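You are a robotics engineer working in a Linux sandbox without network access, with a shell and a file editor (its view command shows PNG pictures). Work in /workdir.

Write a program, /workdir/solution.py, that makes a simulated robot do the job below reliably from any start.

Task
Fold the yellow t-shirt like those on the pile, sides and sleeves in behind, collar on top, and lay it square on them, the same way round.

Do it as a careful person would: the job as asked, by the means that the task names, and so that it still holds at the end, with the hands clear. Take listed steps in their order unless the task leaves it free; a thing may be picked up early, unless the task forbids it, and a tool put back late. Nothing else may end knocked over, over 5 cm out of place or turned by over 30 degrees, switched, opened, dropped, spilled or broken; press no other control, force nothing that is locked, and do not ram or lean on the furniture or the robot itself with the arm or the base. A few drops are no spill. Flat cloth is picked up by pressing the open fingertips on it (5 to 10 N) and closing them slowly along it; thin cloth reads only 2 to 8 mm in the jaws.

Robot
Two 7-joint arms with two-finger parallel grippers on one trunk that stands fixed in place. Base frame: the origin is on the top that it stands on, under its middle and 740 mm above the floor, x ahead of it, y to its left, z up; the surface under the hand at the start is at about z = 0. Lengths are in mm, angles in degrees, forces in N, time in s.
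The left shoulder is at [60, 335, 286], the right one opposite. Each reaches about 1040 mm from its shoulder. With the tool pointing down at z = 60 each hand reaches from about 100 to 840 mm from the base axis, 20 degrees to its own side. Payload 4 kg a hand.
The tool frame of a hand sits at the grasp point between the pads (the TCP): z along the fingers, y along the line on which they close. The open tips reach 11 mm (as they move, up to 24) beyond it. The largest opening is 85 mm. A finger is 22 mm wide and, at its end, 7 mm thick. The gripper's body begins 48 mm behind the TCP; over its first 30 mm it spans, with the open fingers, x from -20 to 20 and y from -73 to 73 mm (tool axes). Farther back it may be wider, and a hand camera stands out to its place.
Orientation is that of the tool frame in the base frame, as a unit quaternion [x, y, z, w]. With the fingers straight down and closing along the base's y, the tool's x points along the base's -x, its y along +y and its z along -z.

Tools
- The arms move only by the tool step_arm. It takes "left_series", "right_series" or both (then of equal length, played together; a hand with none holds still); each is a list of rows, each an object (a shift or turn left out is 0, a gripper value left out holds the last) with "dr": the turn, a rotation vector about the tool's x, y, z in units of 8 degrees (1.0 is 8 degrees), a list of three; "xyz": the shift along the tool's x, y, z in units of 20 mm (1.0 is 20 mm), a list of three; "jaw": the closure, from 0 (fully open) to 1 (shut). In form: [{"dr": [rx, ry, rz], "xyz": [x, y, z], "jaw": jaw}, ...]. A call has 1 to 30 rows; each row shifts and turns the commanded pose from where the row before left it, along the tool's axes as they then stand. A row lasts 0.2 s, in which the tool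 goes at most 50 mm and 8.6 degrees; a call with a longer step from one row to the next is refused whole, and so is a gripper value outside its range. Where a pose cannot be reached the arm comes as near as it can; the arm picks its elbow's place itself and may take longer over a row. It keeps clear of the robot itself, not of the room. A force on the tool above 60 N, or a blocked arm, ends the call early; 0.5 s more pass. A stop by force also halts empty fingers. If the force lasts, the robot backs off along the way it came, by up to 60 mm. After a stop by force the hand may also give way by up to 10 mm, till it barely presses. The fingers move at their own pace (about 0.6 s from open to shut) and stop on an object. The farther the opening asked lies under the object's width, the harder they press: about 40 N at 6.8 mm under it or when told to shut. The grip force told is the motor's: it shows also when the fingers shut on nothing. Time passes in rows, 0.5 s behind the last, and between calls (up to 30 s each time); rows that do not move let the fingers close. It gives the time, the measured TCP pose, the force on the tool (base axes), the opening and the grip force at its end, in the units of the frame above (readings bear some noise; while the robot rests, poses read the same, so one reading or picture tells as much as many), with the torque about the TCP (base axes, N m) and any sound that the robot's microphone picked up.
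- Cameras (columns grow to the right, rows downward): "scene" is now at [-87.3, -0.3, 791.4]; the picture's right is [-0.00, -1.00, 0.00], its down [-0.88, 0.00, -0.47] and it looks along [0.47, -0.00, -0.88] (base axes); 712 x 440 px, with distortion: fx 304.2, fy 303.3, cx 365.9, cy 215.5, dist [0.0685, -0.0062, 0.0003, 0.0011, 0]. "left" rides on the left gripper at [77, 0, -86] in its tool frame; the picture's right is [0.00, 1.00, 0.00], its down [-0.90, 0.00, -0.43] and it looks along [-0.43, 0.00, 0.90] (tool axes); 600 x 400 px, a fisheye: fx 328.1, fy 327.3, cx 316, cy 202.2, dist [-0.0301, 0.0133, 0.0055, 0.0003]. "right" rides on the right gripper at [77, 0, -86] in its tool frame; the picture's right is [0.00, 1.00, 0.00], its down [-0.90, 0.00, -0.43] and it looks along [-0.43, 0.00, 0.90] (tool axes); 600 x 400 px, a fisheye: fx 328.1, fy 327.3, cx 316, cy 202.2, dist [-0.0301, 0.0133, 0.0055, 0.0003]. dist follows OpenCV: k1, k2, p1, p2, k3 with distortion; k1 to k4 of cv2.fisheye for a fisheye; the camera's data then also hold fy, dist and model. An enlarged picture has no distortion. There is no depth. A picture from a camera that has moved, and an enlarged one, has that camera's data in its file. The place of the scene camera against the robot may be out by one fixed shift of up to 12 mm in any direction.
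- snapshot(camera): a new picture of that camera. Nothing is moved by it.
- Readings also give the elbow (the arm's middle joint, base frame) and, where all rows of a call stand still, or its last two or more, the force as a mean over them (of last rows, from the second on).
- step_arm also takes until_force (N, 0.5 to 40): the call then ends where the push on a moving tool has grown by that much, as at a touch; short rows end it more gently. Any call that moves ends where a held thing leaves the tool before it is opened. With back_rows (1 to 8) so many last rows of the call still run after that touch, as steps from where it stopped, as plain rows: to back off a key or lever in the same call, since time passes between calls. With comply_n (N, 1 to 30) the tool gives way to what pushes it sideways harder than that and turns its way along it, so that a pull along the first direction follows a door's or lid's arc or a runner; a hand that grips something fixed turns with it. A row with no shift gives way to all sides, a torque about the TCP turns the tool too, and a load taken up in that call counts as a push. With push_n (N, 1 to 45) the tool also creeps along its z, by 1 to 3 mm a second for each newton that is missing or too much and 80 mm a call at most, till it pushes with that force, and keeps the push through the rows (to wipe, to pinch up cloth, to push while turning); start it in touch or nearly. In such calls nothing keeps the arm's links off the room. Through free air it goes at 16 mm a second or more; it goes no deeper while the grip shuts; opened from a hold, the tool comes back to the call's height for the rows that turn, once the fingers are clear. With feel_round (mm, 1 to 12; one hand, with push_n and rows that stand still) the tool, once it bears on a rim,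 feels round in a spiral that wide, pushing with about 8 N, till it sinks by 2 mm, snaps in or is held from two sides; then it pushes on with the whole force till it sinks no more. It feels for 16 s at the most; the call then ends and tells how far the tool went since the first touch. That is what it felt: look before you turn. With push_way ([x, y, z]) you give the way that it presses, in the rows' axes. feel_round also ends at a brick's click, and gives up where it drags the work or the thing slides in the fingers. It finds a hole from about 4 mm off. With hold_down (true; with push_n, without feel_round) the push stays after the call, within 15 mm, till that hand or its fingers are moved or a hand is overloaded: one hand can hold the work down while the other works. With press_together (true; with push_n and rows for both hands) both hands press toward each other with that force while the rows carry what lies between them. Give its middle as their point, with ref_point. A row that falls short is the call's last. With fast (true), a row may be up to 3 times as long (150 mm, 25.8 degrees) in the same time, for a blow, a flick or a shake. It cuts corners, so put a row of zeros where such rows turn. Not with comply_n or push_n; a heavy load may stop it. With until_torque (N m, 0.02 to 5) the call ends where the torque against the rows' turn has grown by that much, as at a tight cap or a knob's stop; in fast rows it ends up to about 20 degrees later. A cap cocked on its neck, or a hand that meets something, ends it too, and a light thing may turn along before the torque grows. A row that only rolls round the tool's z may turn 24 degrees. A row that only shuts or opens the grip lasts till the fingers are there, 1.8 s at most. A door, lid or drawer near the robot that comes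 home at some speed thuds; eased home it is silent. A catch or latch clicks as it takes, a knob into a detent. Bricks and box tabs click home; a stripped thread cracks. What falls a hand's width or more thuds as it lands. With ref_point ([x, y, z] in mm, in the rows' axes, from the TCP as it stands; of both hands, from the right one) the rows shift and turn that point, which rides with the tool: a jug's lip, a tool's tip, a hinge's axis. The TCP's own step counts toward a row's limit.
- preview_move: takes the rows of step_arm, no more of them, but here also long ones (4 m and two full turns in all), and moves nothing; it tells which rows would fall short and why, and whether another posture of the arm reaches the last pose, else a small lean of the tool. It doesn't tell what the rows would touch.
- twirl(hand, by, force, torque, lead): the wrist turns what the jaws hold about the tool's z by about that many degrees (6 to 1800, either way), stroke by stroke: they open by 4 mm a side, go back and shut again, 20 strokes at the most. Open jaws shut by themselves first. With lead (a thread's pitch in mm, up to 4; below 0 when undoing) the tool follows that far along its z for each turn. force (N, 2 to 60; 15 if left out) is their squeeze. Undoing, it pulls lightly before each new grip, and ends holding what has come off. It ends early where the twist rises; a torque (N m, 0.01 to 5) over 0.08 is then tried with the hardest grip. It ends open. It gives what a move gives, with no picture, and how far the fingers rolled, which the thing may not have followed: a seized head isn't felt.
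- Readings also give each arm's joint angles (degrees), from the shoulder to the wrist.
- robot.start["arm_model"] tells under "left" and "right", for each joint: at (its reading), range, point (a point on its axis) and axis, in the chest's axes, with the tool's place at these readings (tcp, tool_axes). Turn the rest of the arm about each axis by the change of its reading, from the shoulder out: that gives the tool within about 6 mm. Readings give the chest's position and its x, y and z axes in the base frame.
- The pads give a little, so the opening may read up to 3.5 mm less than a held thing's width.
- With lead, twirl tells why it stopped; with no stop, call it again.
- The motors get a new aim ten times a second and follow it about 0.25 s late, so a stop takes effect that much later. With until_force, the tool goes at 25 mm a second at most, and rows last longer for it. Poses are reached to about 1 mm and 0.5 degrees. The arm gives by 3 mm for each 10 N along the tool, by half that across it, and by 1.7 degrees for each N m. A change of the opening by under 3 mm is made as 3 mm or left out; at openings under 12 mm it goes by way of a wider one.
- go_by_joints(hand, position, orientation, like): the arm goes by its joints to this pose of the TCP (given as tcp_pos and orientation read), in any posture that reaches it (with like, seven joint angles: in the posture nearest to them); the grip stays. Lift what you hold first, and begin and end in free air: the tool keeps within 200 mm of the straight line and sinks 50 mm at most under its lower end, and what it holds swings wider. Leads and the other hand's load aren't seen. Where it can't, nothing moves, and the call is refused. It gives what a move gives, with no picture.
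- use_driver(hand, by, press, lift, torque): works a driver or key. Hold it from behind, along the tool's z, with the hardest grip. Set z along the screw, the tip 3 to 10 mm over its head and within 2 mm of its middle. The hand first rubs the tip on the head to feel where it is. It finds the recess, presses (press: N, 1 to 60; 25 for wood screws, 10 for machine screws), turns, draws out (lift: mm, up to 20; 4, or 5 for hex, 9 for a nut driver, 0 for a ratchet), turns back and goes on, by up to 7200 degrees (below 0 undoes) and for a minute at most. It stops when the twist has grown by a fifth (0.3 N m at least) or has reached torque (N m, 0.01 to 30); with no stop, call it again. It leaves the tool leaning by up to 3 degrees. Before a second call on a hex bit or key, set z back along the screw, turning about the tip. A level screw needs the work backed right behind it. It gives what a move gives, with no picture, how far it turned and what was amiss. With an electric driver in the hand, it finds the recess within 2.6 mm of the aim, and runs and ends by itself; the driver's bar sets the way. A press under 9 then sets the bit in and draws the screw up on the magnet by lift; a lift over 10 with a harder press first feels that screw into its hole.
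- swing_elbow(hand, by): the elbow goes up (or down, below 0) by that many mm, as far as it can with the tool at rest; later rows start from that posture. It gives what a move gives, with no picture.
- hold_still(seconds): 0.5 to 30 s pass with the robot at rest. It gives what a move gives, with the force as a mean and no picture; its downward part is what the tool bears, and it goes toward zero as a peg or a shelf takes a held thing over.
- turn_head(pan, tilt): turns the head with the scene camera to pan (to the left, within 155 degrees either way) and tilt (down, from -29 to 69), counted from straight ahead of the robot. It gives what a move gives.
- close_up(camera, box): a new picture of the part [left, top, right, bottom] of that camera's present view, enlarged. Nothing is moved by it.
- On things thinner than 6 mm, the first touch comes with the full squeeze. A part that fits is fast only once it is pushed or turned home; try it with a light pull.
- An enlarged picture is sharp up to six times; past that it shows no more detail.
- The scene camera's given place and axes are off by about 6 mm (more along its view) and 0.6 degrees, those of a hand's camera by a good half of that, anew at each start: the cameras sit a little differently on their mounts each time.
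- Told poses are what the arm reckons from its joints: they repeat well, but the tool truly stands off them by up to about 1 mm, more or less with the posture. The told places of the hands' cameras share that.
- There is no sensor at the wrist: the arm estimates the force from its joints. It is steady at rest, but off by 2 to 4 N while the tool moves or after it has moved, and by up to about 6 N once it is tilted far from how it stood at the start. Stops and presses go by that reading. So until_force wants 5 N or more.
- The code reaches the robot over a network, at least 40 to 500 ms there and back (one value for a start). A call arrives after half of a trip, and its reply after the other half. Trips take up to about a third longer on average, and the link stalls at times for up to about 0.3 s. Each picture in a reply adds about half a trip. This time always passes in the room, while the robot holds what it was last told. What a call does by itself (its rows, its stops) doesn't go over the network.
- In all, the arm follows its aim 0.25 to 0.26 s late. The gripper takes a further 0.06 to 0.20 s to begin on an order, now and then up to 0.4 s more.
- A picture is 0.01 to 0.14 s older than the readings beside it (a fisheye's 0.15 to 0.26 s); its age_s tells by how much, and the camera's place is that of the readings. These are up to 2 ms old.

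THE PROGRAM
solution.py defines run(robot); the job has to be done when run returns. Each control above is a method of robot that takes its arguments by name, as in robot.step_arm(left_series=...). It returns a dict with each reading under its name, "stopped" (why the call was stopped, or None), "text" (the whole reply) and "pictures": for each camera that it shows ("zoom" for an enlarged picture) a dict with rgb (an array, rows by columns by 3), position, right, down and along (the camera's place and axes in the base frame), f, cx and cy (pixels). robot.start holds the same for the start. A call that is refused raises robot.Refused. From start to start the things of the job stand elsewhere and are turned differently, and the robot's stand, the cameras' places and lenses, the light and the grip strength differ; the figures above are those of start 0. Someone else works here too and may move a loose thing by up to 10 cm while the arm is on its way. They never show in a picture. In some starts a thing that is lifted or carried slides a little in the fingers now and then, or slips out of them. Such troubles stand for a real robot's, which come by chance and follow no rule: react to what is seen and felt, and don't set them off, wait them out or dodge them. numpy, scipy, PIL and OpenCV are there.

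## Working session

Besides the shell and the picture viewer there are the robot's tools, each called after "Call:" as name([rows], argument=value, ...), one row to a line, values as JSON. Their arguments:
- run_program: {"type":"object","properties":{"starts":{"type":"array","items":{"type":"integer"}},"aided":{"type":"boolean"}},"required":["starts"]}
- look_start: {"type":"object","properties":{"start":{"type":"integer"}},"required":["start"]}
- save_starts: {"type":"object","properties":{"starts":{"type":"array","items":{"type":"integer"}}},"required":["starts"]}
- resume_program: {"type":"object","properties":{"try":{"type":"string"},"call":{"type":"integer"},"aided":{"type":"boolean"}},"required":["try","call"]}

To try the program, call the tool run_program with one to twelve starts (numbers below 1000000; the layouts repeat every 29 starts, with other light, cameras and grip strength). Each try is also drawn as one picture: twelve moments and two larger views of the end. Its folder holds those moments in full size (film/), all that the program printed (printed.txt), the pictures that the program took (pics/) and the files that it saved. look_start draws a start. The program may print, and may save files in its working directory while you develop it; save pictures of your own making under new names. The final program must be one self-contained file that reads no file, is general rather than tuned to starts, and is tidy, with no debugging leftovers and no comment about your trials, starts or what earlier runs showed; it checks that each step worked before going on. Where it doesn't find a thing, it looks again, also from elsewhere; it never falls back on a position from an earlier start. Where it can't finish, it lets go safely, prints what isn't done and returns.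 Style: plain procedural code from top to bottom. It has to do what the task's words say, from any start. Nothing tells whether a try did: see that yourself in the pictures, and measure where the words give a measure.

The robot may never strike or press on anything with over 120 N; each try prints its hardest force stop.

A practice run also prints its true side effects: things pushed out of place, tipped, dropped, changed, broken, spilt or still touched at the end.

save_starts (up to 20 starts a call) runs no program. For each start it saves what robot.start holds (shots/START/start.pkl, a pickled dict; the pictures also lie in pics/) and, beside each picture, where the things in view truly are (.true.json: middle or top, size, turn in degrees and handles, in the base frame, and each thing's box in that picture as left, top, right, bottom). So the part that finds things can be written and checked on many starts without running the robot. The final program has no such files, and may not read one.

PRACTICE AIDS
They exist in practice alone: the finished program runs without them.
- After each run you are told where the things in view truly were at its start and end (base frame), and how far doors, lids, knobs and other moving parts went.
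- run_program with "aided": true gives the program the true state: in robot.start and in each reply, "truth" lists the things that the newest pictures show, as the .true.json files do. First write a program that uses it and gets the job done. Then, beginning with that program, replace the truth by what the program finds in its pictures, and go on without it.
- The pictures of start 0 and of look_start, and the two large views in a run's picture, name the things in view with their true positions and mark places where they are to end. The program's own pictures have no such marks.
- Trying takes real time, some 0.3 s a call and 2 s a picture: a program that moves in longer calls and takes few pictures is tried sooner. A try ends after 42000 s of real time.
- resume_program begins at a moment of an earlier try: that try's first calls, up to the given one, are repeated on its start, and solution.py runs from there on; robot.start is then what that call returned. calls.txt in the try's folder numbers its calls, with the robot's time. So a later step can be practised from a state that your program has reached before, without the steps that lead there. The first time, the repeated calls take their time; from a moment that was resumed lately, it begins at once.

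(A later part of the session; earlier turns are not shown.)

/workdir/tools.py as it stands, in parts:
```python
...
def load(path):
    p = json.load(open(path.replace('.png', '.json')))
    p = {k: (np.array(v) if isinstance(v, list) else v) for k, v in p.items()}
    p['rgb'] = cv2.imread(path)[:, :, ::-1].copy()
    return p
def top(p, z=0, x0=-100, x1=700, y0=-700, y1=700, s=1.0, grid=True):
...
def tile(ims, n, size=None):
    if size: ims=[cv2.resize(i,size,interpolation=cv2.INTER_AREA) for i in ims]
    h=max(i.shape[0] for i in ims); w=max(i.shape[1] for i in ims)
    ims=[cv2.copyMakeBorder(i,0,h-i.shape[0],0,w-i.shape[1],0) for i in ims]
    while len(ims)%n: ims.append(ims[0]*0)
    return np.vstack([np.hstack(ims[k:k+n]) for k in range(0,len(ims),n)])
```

```bash
cd /workdir; cat runs/010_start7/log.txt | cut -c1-260 | grep -v "^     T" | head -120
```

```text
{'bow': 0, 'cone': 1, 'lean': 35, 'one': True}
edge 577 pile {'origin': array([ 467. , -273.5]), 'axis': array([-1., -0.]), 'width': np.float64(179.6414517678753), 'length': np.float64(219.8309919182736)} by hand {'origin': array([ 455.3, -276.6]), 'axis': array([-1., -0.]), 'width': np.float64(172.5844998
  edges [([215.0, 233.0], [259.0, 72.0], -2.4)]
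  option ends [232.8 238.2] [351.8  27.1] 440
  option ends [351.8  27.1] [232.8 238.2] 587
chosen ends {'left': array([232.8, 238.2,  25. , -42.4, -11.1,  10.1]), 'right': array([351.8,  27.1,  25. , 108.8,  -0. ,   0. ])} {'left': np.float64(-90.0), 'right': np.float64(89.99999999999999)}
  register left [-18. -12.] 0.89
  register right [-17. -13.] 0.91
[pressed] t=28.5 real=165 stop=
     left [214, 227, 23, -42, -11, 10] F [-0.7, 0.3, 1.0] gap 50.5 elb [259, 206, 635] J [33, 34, -3, 140, 9, 21, -3]
     right [335, 14, 21, 109, 0, 0] F [-2.1, -1.7, 1.0] gap 50.0 elb [287, -153, 592] J [39, 44, -18, 107, 23, 34, 37]
[pinched] t=40.4 real=979 stop=
     left [214, 227, 36, -42, -11, 10] F [0.8, 0.5, 0.0] gap 2.8 elb [246, 214, 645] J [33, 31, -4, 140, 9, 24, -3]
     right [335, 14, 34, 109, 0, 0] F [-0.3, 0.2, -1.4] gap 4.5 elb [282, -161, 600] J [38, 42, -19, 107, 22, 35, 37]
[lifted] t=44.1 real=1133 stop=
     left [470, 220, 480, -90, 4, 0] F [-0.1, 0.0, -1.0] gap 2.8 elb [164, 312, 693] J [13, 14, -4, 58, 2, 104, 74]
     right [470, -47, 480, 90, 6, 4] F [-2.1, -1.7, -1.4] gap 4.5 elb [222, -264, 669] J [24, 25, -22, 44, 10, 105, 50]
sag -10.0 span 267
[laid] t=50.5 real=1363 stop=
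     left [232, 220, 38, -55, -8, 4] F [-0.5, 1.2, -0.4] gap 2.8 elb [230, 216, 654] J [36, 29, 6, 142, -10, 18, 35]
     right [232, -47, 38, 55, 0, 0] F [-0.7, -1.0, 0.6] gap 4.0 elb [191, -150, 643] J [55, 32, -4, 128, 7, 20, -10]
[clear] t=55.5 real=1436 stop=
     left [470, 290, 260, -55, 0, 0] F [0.8, -1.4, 0.0] gap 50.5 elb [178, 286, 687] J [23, 17, 23, 96, -7, 68, 57]
     right [470, -400, 260, 55, 0, 0] F [-1.7, -1.3, -1.1] gap 50.5 elb [185, -336, 687] J [0, 17, 13, 95, -4, 68, 69]
  edges [([546.0, 295.0], [295.0, 215.0], 0.5), ([244.0, 244.0], [241.0, 2.0], -0.7), ([600.0, 97.0], [562.0, 264.0], 2.4), ([282.0, -48.0], [450.0, -78.0], 1.0), ([444.0, -24.0], [587.0, 26.0], -0.1)]
  option ends [538.1 281.6] [240.1 -42.5] 422
  option ends [240.1 -42.5] [538.1 281.6] 553
chosen ends {'left': array([ 538.1,  281.6,   25. , -115.4,   -0. ,   -0. ]), 'right': array([240.1, -42.5,  25. ,  40.9,   0. ,   0. ])} {'left': np.float64(-90.00000000000001), 'right': np.float64(90.0)}
  register left [-19. -19.] 0.99
  register right [-28. -17.] 0.87
[pressed] t=64.0 real=1475 stop=
     left [519, 263, 21, -115, 0, 0] F [-2.4, -1.3, 4.9] gap 50.8 elb [344, 279, 592] J [11, 43, 4, 103, -5, 34, 112]
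     right [212, -60, 21, 41, 0, 0] F [-1.7, 0.3, 1.1] gap 50.5 elb [181, -130, 636] J [60, 34, 0, 132, 0, 15, -19]
[pinched] t=67.6 real=1590 stop=
     left [519, 263, 34, -115, 0, 0] F [0.9, -0.1, -1.6] gap 4.0 elb [337, 281, 599] J [11, 42, 4, 103, -5, 36, 112]
     right [212, -60, 34, 41, 0, 0] F [-1.0, -1.0, -1.1] gap 2.0 elb [174, -142, 644] J [60, 32, 0, 132, 0, 17, -19]
[lifted] t=71.3 real=1772 stop=
     left [470, 319, 480, -90, 4, 0] F [-0.8, -1.0, 0.0] gap 4.0 elb [147, 320, 697] J [10, 12, 13, 61, -3, 103, 91]
     right [470, -146, 480, 90, 4, 2] F [-0.1, 1.0, -0.9] gap 2.0 elb [174, -270, 686] J [30, 18, 11, 54, -4, 105, 68]
sag 24.0 span 465
[laid] t=77.3 real=1938 stop=
     left [232, 319, 38, -55, -16, 0] F [2.2, -0.4, 0.6] gap 4.0 elb [274, 275, 644] J [16, 31, 18, 142, -21, 25, 76]
     right [232, -146, 38, 55, 0, 0] F [-0.8, -0.9, 0.0] gap 2.0 elb [180, -172, 657] J [54, 28, 10, 142, -26, 11, 35]
[clear] t=82.0 real=1989 stop=
     left [470, 290, 260, -55, 0, 0] F [-0.7, -0.6, -0.9] gap 50.5 elb [178, 277, 686] J [27, 18, 28, 96, -9, 68, 59]
     right [470, -400, 260, 55, 0, 0] F [-0.1, -1.1, -0.4] gap 50.5 elb [205, -271, 677] J [25, 21, 48, 96, -16, 70, 82]
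  edges [([214.0, 337.0], [237.0, -152.0], 0.5), ([488.0, 218.0], [225.0, 324.0], 14.2), ([402.0, -20.0], [487.0, 215.0], 1.1), ([238.0, -151.0], [459.0, -120.0], 0.9)]
  option ends [215.2 323.3] [ 443.2 -118.4] 456
  option ends [ 443.2 -118.4] [215.2 323.3] 595
  option side [ 440.7 -117.7] [475.  215.5] 551
  option side [216.3 322.4] [ 244.2 -138.3] 150
  option hem [475.  215.5] [216.3 322.4] 59
chosen hem {'left': array([ 475. ,  215.5,   25. , -147.2,   -0. ,   -0. ]), 'right': array([216.3, 322.4,  25. , -61.9,   0. ,  -0. ])} {'left': np.float64(-90.0), 'right': np.float64(90.0)}
  elbow left [390.2, 510.9, 473.9] 170
  elbow now [391.0, 511.0, 473.1] 95.2 [-0.2 -0.6  0. ]
  elbow right [41.1, 62.0, 437.9] 48
  elbow now [95.1, 41.1, 482.1] 97.5 [ 1.4 -0.1  1.4]
  register left [1. 2.] 0.99
  register right [2. 6.] 0.95
[pressed] t=100.8 real=2072 stop=
     left [476, 218, 21, -147, 0, 0] F [-0.3, -0.3, 6.1] gap 50.8 elb [423, 524, 371] J [-27, 79, -85, 108, 81, 82, 68]
     right [218, 328, 21, -62, 0, 0] F [-1.3, -0.1, -0.3] gap 50.5 elb [97, 59, 441] J [85, 68, 27, 46, -27, 70, -126]
[pinched] t=108.1 real=2276 stop=
     left [476, 218, 35, -147, 0, 0] F [-0.2, 0.5, -2.3] gap 3.5 elb [421, 524, 381] J [-27, 78, -85, 108, 80, 82, 68]
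     right [218, 328, 34, -62, 0, 0] F [-1.3, -0.9, -3.1] gap 3.2 elb [97, 57, 448] J [85, 67, 28, 46, -27, 71, -127]
[lifted] t=113.9 real=2391 stop=
     left [470, 229, 480, -90, 4, 0] F [-1.2, -1.4, -1.4] gap 3.5 elb [235, 418, 659] J [-24, 28, -79, 57, 34, 111, 51]
     right [470, -56, 480, 90, 6, 4] F [-0.4, 0.9, -1.3] gap 2.0 elb [194, -237, 674] J [37, 23, 6, 46, -3, 104, 58]
sag 6.0 span 285
[laid] t=121.0 real=2522 stop=
     left [173, 229, 38, -55, -14, 14] F [0.6, -1.4, 0.1] gap 3.5 elb [357, 304, 583] J [6, 46, -52, 141, 50, 42, -47]
     right [173, -56, 38, 55, 0, 0] F [-0.4, -0.8, -1.4] gap 2.0 elb [114, -125, 649] J [77, 30, 13, 134, -23, 18, 12]
  elbow left [259.9, 520.1, 603.1] 86
  elbow now [191.2, 377.0, 683.0] 128.5 [-0.1 -0.3 -0.5]
[clear] t=128.5 real=2569 stop=
     left [470, 290, 260, -55, 0, 0] F [-1.0, -0.8, -0.9] gap 50.0 elb [191, 377, 683] J [-17, 20, -31, 95, 11, 69, 39]
     right [470, -400, 260, 55, 0, 0] F [-2.8, -1.6, -1.4] gap 50.0 elb [209, -260, 673] J [28, 22, 53, 96, -19, 71, 84]
  edges [([145.0, 247.0], [162.0, -67.0], 19.3), ([427.0, 270.0], [152.0, 244.0], 1.3), ([163.0, -66.0], [417.0, -59.0], 1.2), ([514.0, -125.0], [576.0, 30.0], 1.3), ([591.0, 174.0], [498.0, 306.0], 0.8)]
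  flat? {'origin': array([148.3,  87.7]), 'axis': array([1. , 0.1]), 'width': np.float64(308.3289801910481), 'length': np.float64(441.23471294515)} 0.986 sleeves [np.float64(0.35), np.float64(0.76)]
side 1 [185.2 357.4] [140.   16.5] {'left': array([495.8, 291. ,  25. ,   2.9,   0. ,   0. ]), 'right': array([155.4, 232.3,  25. , -42.1,  -3.7,   3.3])} 22.46101145841086
  elbow right [-15.0, 0.0, 536.1] 47
  elbow now [67.0, -28.1, 578.9] 137.4 [ 1.7 -0.3  1.6]
  register left [-3. -2.] 0.97
  register right [6. 6.] 0.95
[pressed] t=140.3 real=2612 stop=
     left [493, 289, 23, 3, 0, 0] F [-0.2, 0.0, 7.8] gap 40.5 elb [337, 342, 603] J [-1, 41, -9, 108, 11, 32, -18]
     right [159, 240, 24, -42, -4, 3] F [-0.9, -1.8, 2.6] gap 40.0 elb [78, 7, 538] J [88, 53, 19, 81, -27, 49, -100]
[pinched] t=142.6 real=2676 stop=
     left [494, 271, 36, 3, 0, 0] F [-1.2, -0.9, -1.5] gap 4.0 elb [331, 328, 608] J [2, 40, -9, 107, 11, 33, -20]
     right [159, 240, 35, -42, -4, 3] F [-1.3, -1.1, -2.3] gap 2.8 elb [74, 2, 544] J [88, 52, 20, 80, -26, 50, -101]
[over] t=148.3 real=2806 stop=
     left [502, 115, 34, 3, -2, 35] F [0.2, 1.0, 0.1] gap 4.0 elb [326, 82, 498] J [44, 60, 6, 73, 21, 74, -54]
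     right [164, 125, 34, 48, -2, 35] F [0.4, -0.3, -0.1] gap 2.5 elb [247, -105, 589] J [51, 44, -22, 134, 4, -28, -19]
[clear] t=155.6 real=2942 stop=
     left [470, 290, 260, 3, 0, 0] F [-0.5, -1.3, 0.2] gap 30.0 elb [181, 326, 689] J [5, 17, -1, 96, 0, 68, -8]
     right [470, -400, 260, 48, 0, 0] F [-2.9, 1.1, -0.8] gap 30.5 elb [180, -374, 687] J [-18, 18, -10, 94, 3, 68, 55]
side -1 [227.4 338.7] [140.5  10.9] {'left': array([164.6, -56.1,  25. ,  47.9,  -3.3,  -3.7]), 'right': array([ 498.2, -122. ,   25. ,    2.9,    0. ,    0. ])} 13.924999999999997
  register left [12. 12.] 0.99
  register right [-5. 10.] 0.96
[pressed] t=163.2 real=2972 stop=
     left [175, -46, 24, 48, -3, -4] F [-0.4, -2.7, 4.8] gap 40.5 elb [172, 101, 620] J [65, 37, -6, 119, -3, 21, -115]
     right [493, -112, 23, 3, 0, 0] F [-2.3, -2.1, 5.2] gap 40.8 elb [332, -212, 584] J [25, 45, -3, 98, 3, 37, -26]
[pinched] t=166.0 real=3026 stop=
     left [175, -46, 36, 48, -3, -4] F [1.3, -0.1, -0.1] gap 4.0 elb [166, 109, 628] J [66, 36, -5, 119, -3, 23, -115]
     right [492, -94, 35, 3, 0, 0] F [-2.8, -0.6, -2.2] gap 3.2 elb [325, -204, 587] J [26, 44, -3, 96, 3, 39, -28]
[over] t=170.9 real=3121 stop=
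     left [171, 61, 37, -42, -7, -12] F [0.4, -0.1, -0.3] gap 4.0 elb [257, 209, 637] J [33, 34, -27, 142, 40, 2, -52]
     right [477, 141, 36, 3, 9, -20] F [-1.9, -2.0, 1.6] gap 3.2 elb [265, 4, 438] J [59, 69, 8, 43, 11, 80, -56]
[clear] t=179.7 real=3260 stop=
     left [470, 290, 260, -42, 0, 0] F [0.2, -1.6, 0.9] gap 30.0 elb [191, 382, 682] J [-19, 20, -33, 95, 11, 68, 26]
     right [470, -400, 260, 3, 0, 0] F [-3.8, 0.2, -0.8] gap 30.5 elb [186, -344, 687] J [-4, 17, 8, 95, -3, 68, 16]
strip {'origin': array([149.7,  80.1]), 'axis': array([1. , 0.1]), 'width': np.float64(175.38042062117376), 'length': np.float64(438.0784406624356)}
up {'left': array([156.1, 149.1,  25. , -82.7,  -1.3,   9.9]), 'right': array([173.2,  14.8,  25. , -77.7,  -5.3,  24.4])} 74.61770284538679
  register left [13.  9.] 0.98
  register right [10.  7.] 0.98
[pressed] t=188.4 real=3300 stop=
     left [168, 160, 26, -83, 3, 10] F [2.6, -0.5, 2.1] gap 40.0 elb [220, 154, 633] J [49, 35, -24, 143, 56, 24, -43]
     right [182, 19, 27, -78, -1, 25] F [0.0, 0.4, 2.1] gap 40.5 elb [355, -205, 559] J [24, 50, -49, 142, -44, -29, -88]
[pinched] t=190.7 real=3379 stop=
     left [186, 163, 38, -83, 3, 10] F [0.5, -0.3, 0.1] gap 0.0 elb [231, 183, 641] J [42, 33, -28, 142, 52, 27, -35]
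```

```bash
cd /workdir; cat rowsof.py mont.py tools.py; ls runs | tail -30; ls runs/010_start7 runs/010_start7/pics | head -120
```

```text
"""seq.py run starts width [from] : all rectified zooms of each start, a row each"""
import sys
from tools import *
run,starts,w=sys.argv[1],sys.argv[2].split(','),int(sys.argv[3]); a=int(sys.argv[4]) if len(sys.argv)>4 else 1
b=int(sys.argv[5]) if len(sys.argv)>5 else 99
rows=[]
for s in starts:
    fs=sorted(glob.glob(f'runs/{run}_start{s}/pics/*zoom.png'))[a:b]; r=[]
    for f in fs:
        im=top(load(f),z=5,x0=60,x1=620,y0=-340,y1=380); im=cv2.resize(im,(w,int(im.shape[0]*w/im.shape[1])),interpolation=cv2.INTER_AREA)
        t=f's{s} '+os.path.basename(f)[:3]; cv2.putText(im,t,(4,im.shape[0]-6),0,.5,(0,0,0),3);cv2.putText(im,t,(4,im.shape[0]-6),0,.5,(255,255,255),1); r.append(im)
    if r: rows.append(r)
n=max(map(len,rows))
cv2.imwrite('v/a.jpg',tile(sum([r+[r[0]*0]*(n-len(r)) for r in rows],[]),n),[1,88])
"""mont.py ncol width  run:kind:idx,idx ...   (idx into the sorted list of that kind; 'all')"""
import sys
from tools import *
n,w=int(sys.argv[1]),int(sys.argv[2]); ims=[]
for a in sys.argv[3:]:
    run,kind,idx=a.split(':')
    for d in sorted(glob.glob('runs/'+run),key=lambda d:(d.split('_')[0],int(''.join(c for c in d.split('start')[1].split('_')[0] if c.isdigit()) or 0))):
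        tv=kind.endswith('T'); k=kind.rstrip('T')
        fs=sorted(glob.glob(f'{d}/film/*.png')) if k=='film' else sorted(glob.glob(f'{d}/pics/*_{k}.png')) if k in('scene','zoom','left','right','*') else sorted(glob.glob(f'{d}/**/{k}*.*g',recursive=True))
        for i in (range(len(fs)) if idx=='all' else map(int,idx.split(','))):
            try: f=fs[i]
            except IndexError: continue
            im=top(load(f),z=5,x0=40,x1=600,y0=-500,y1=450,s=1) if tv else cv2.imread(f)
            im=cv2.resize(im,(w,int(im.shape[0]*w/im.shape[1])),interpolation=cv2.INTER_AREA)
            t=d[5:].replace('start','s')+' '+os.path.basename(f)[:-4]
            cv2.putText(im,t,(4,im.shape[0]-6),0,.5,(0,0,0),3);cv2.putText(im,t,(4,im.shape[0]-6),0,.5,(255,255,255),1)
            ims.append(im)
cv2.imwrite('v/a.jpg',tile(ims,n),[1,88]); print(len(ims))
import numpy as np, cv2, json, pickle, glob, os
def project(p, P):
    d = np.asarray(P, float) - p['position']
    x, y, z = d @ np.asarray(p['right']), d @ np.asarray(p['down']), d @ np.asarray(p['along'])
    z = np.maximum(z, 1e-3)
    x, y = x / z, y / z
    k = p.get('dist')
    if p.get('model') == 'fisheye':
        r = np.maximum(np.hypot(x, y), 1e-9); t = np.arctan(r)
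        s = t * (1 + k[0]*t**2 + k[1]*t**4 + k[2]*t**6 + k[3]*t**8) / r
        x, y = x*s, y*s
    elif k is not None:
        r2 = np.minimum(x*x + y*y, 4); s = 1 + k[0]*r2 + k[1]*r2**2 + k[4]*r2**3
        x, y = x*s + 2*k[2]*x*y + k[3]*(r2+2*x*x), y*s + k[2]*(r2+2*y*y) + 2*k[3]*x*y
    return np.stack([p['cx'] + p['f']*x, p['cy'] + p.get('fy', p['f'])*y], -1)
def load(path):
    p = json.load(open(path.replace('.png', '.json')))
    p = {k: (np.array(v) if isinstance(v, list) else v) for k, v in p.items()}
    p['rgb'] = cv2.imread(path)[:, :, ::-1].copy()
    return p
def top(p, z=0, x0=-100, x1=700, y0=-700, y1=700, s=1.0, grid=True):
    X, Y = np.meshgrid(np.arange(x1, x0, -1/s), np.arange(y1, y0, -1/s), indexing='ij')
    uv = project(p, np.stack([X, Y, X*0+z], -1)).astype(np.float32)
    im = cv2.remap(p['rgb'], uv[..., 0], uv[..., 1], cv2.INTER_CUBIC)[:, :, ::-1].copy()
    if grid:
        for x in range(int(np.ceil(x0/100))*100, int(x1), 100):
            cv2.putText(im, str(x), (2, int((x1-x)*s)), 0, .4, (255,255,255), 1)
            for y in range(int(np.ceil(y0/100))*100, int(y1), 100):
                cv2.drawMarker(im, (int((y1-y)*s), int((x1-x)*s)), (255,255,255), 0, 6)
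        for y in range(int(np.ceil(y0/100))*100, int(y1), 100):
            cv2.putText(im, str(y), (int((y1-y)*s)-12, 12), 0, .4, (255,255,255), 1)
    return im
def tile(ims, n, size=None):
    if size: ims=[cv2.resize(i,size,interpolation=cv2.INTER_AREA) for i in ims]
    h=max(i.shape[0] for i in ims); w=max(i.shape[1] for i in ims)
    ims=[cv2.copyMakeBorder(i,0,h-i.shape[0],0,w-i.shape[1],0) for i in ims]
    while len(ims)%n: ims.append(ims[0]*0)
    return np.vstack([np.hstack(ims[k:k+n]) for k in range(0,len(ims),n)])
008_start22
008_start3
008_start4
008_start5
008_start7
008_start9
009_start0
009_start1
009_start12
009_start15
009_start18
009_start2
009_start22
009_start3
009_start4
009_start5
009_start7
009_start9
010_start0
010_start1
010_start12
010_start15
010_start18
010_start2
010_start22
010_start3
010_start4
010_start5
010_start7
010_start9
runs/010_start7:
calls.txt
film
film.png
log.txt
pics
printed.txt
solution.py

runs/010_start7/pics:
000_left.json
000_left.png
000_right.json
000_right.png
000_scene.json
000_scene.png
006_scene.json
006_scene.png
007_right.json
007_right.png
008_zoom.json
008_zoom.png
011_left.json
011_left.png
012_right.json
012_right.png
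017_scene.json
017_scene.png
022_zoom.json
022_zoom.png
025_left.json
025_left.png
026_right.json
026_right.png
031_scene.json
031_scene.png
035_zoom.json
035_zoom.png
041_left.json
041_left.png
042_right.json
042_right.png
049_scene.json
049_scene.png
055_zoom.json
055_zoom.png
059_left.json
059_left.png
060_right.json
060_right.png
065_scene.json
065_scene.png
066_left.json
066_left.png
067_right.json
067_right.png
069_zoom.json
069_zoom.png
072_left.json
072_left.png
073_right.json
073_right.png
078_scene.json
078_scene.png
079_left.json
079_left.png
080_right.json
080_right.png
082_zoom.json
082_zoom.png
085_left.json
085_left.png
086_right.json
086_right.png
091_scene.json
091_scene.png
092_left.json
092_left.png
093_right.json
093_right.png
095_zoom.json
095_zoom.png
096_scene.json
096_scene.png
097_right.json
097_right.png
099_right.json
099_right.png
104_scene.json
104_scene.png
106_scene.json
106_scene.png
108_scene.json
108_scene.png
109_right.json
109_right.png
111_zoom.json
111_zoom.png
113_right.json
113_right.png
```

```bash
cd /workdir; python rowsof.py 010 0,3,5,7,18,22 280 0 7
```

```text
(no output)
```

View /workdir/v/a.jpg

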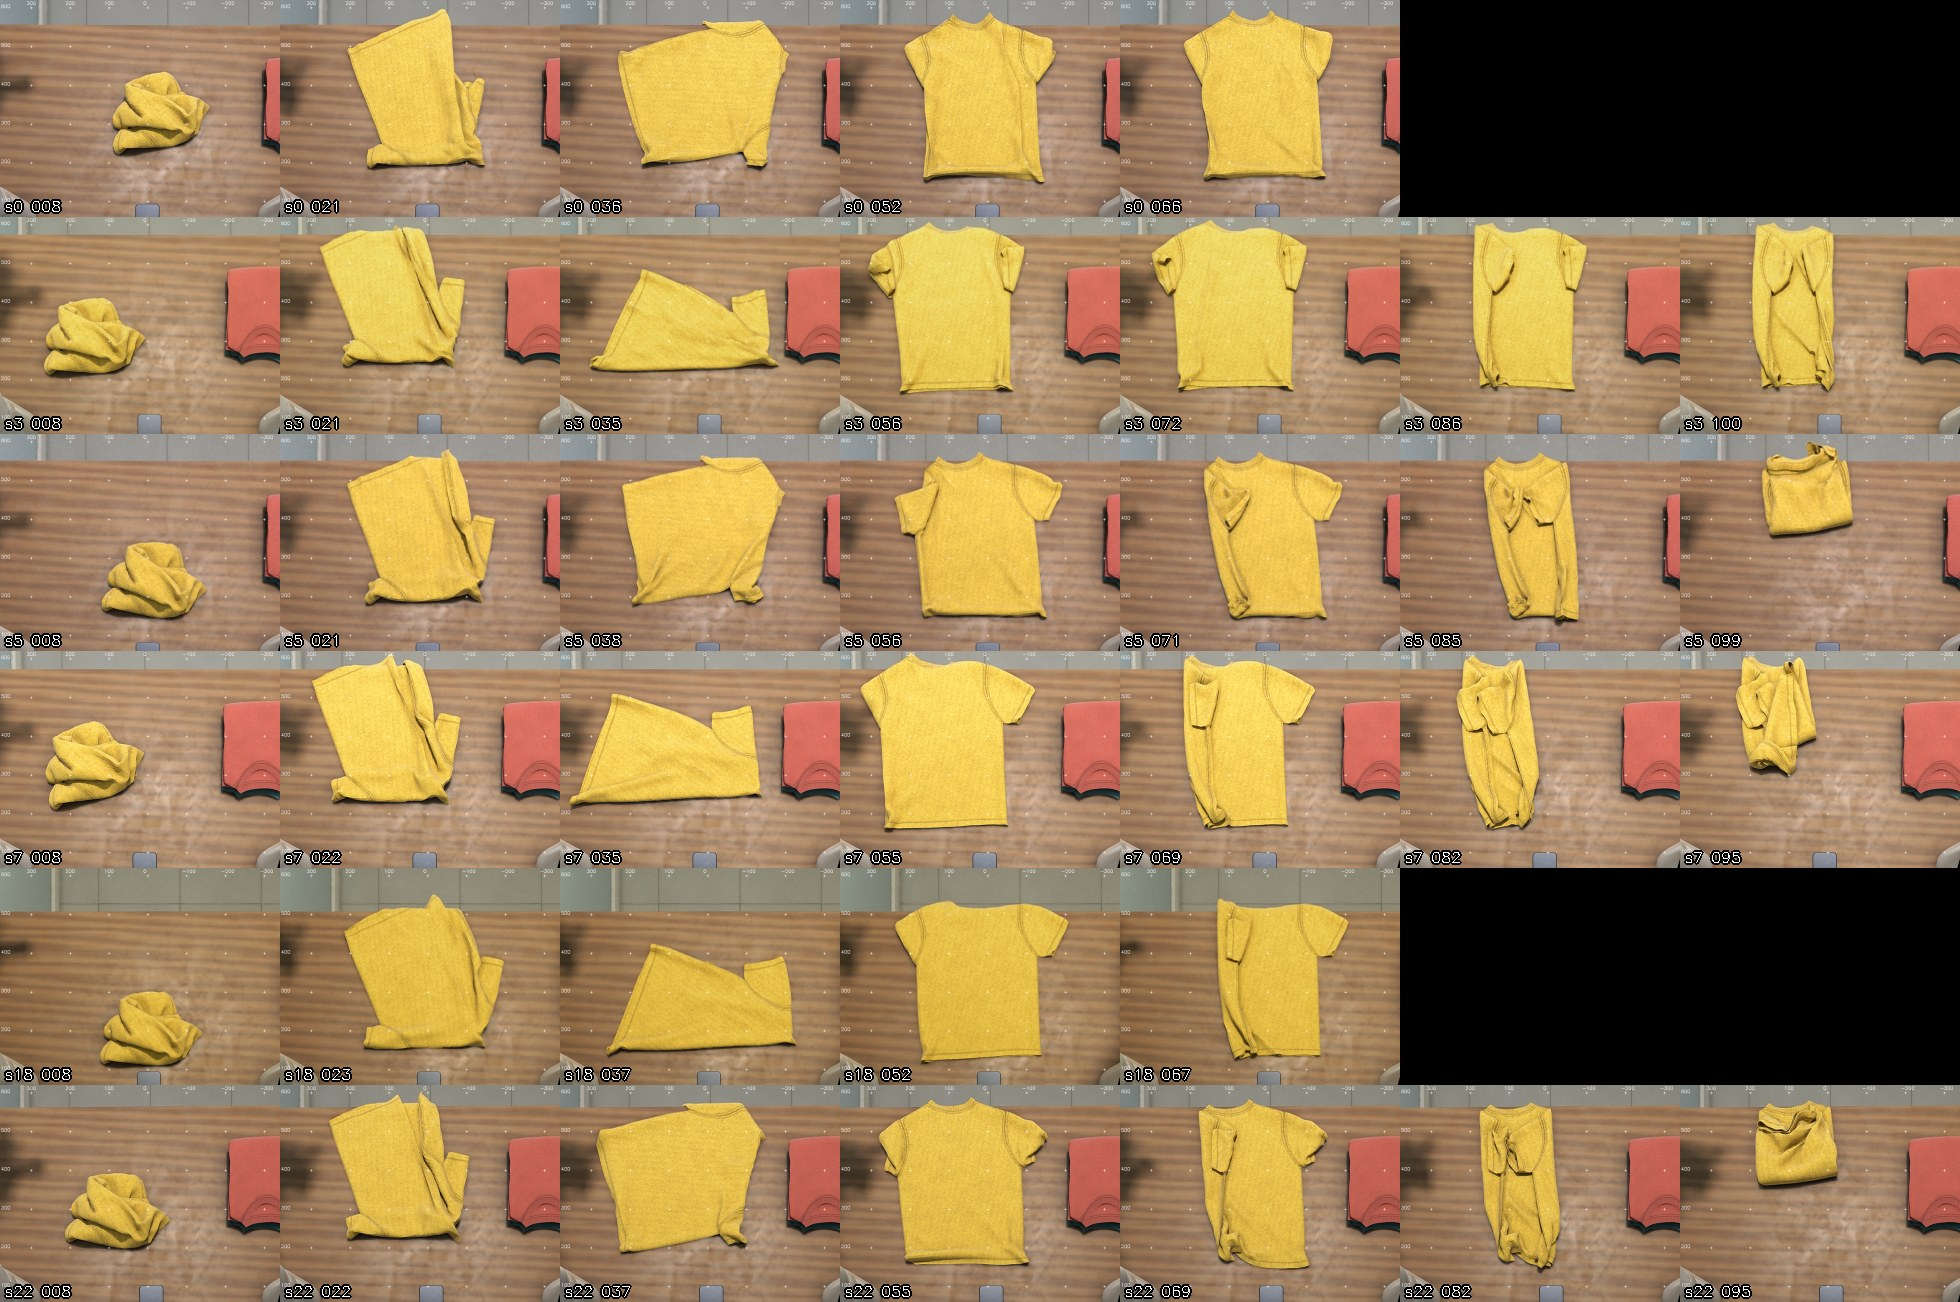

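View /workdir/runs/010_start5/film.png

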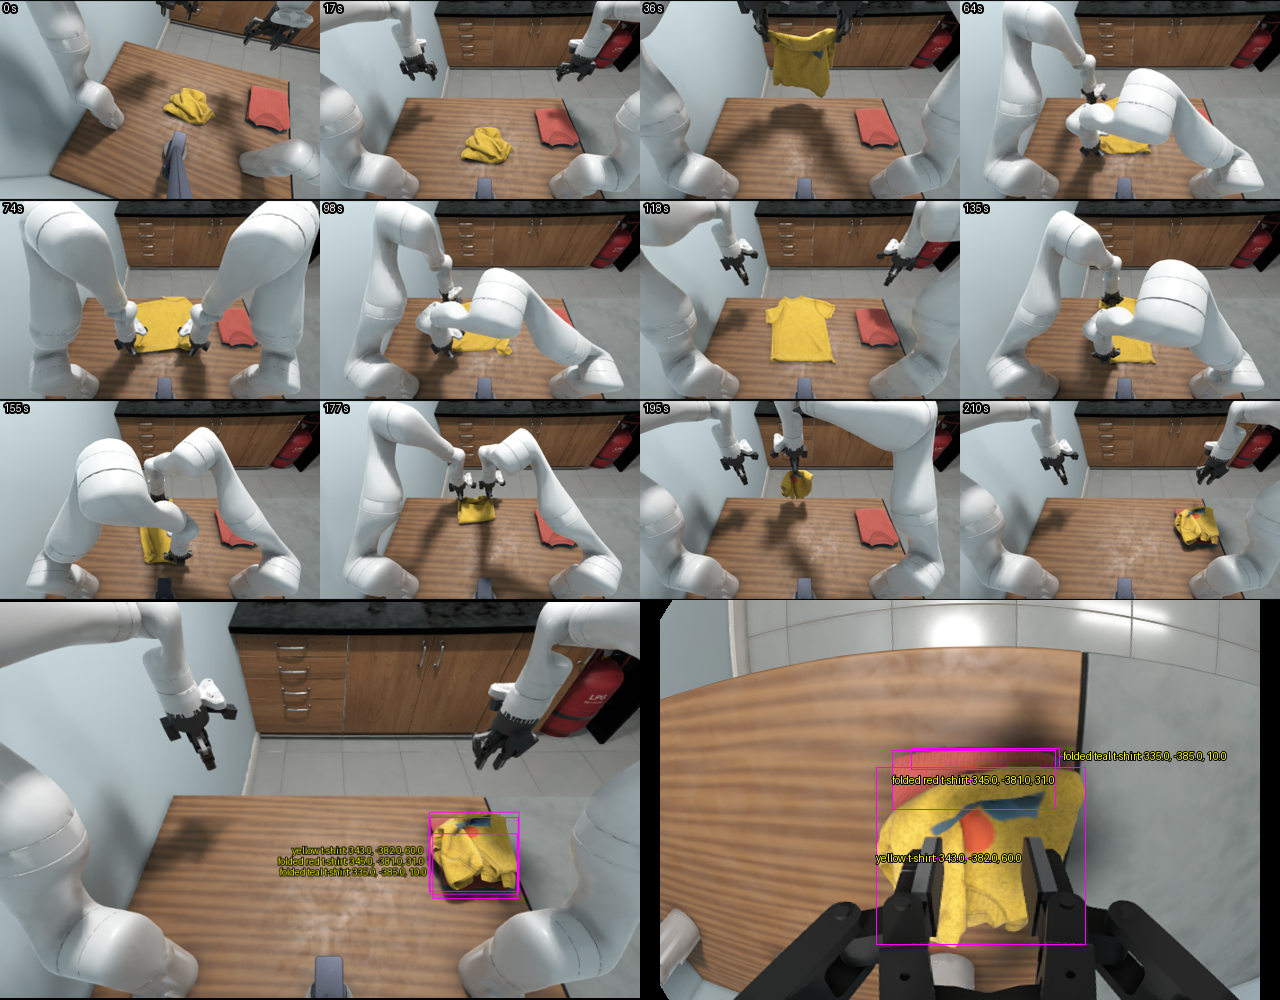

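```bash
cd /workdir; cat > crop.py <<'E'
"""crop.py ncol scale x0 x1 y0 y1 z run:kind:nums ... rectified crops; nums are the picture numbers"""
import sys
from tools import *
n,s=int(sys.argv[1]),float(sys.argv[2]); x0,x1,y0,y1,z=map(float,sys.argv[3:8]); ims=[]
for a in sys.argv[8:]:
    run,kind,idx=a.split(':')
    for d in sorted(glob.glob('runs/'+run),key=lambda d:(d.split('_')[0],int(''.join(c for c in d.split('start')[1].split('_')[0] if c.isdigit()) or 0))):
        fs=sorted(glob.glob(f'{d}/pics/*_{kind}.png'))
        for i in idx.split(','):
            try: f=[g for g in fs if os.path.basename(g).startswith(i[1:])][0] if i[0]=='n' else fs[int(i)]
            except IndexError: continue
            im=top(load(f),z=z,x0=x0,x1=x1,y0=y0,y1=y1,s=s)
            t=d[5:].replace('start','s')+' '+os.path.basename(f)[:-4]
            cv2.putText(im,t,(4,im.shape[0]-6),0,.5,(0,0,0),3);cv2.putText(im,t,(4,im.shape[0]-6),0,.5,(255,255,255),1)
            ims.append(im)
cv2.imwrite('v/a.jpg',tile(ims,n),[1,88]); print(len(ims))
E
python crop.py 4 1.15 110 610 -150 290 5 010_start3:zoom:n072,n086,n100,7 010_start5:zoom:3,4,5,6 010_start22:zoom:3,4,5,6
```

```text
12
```

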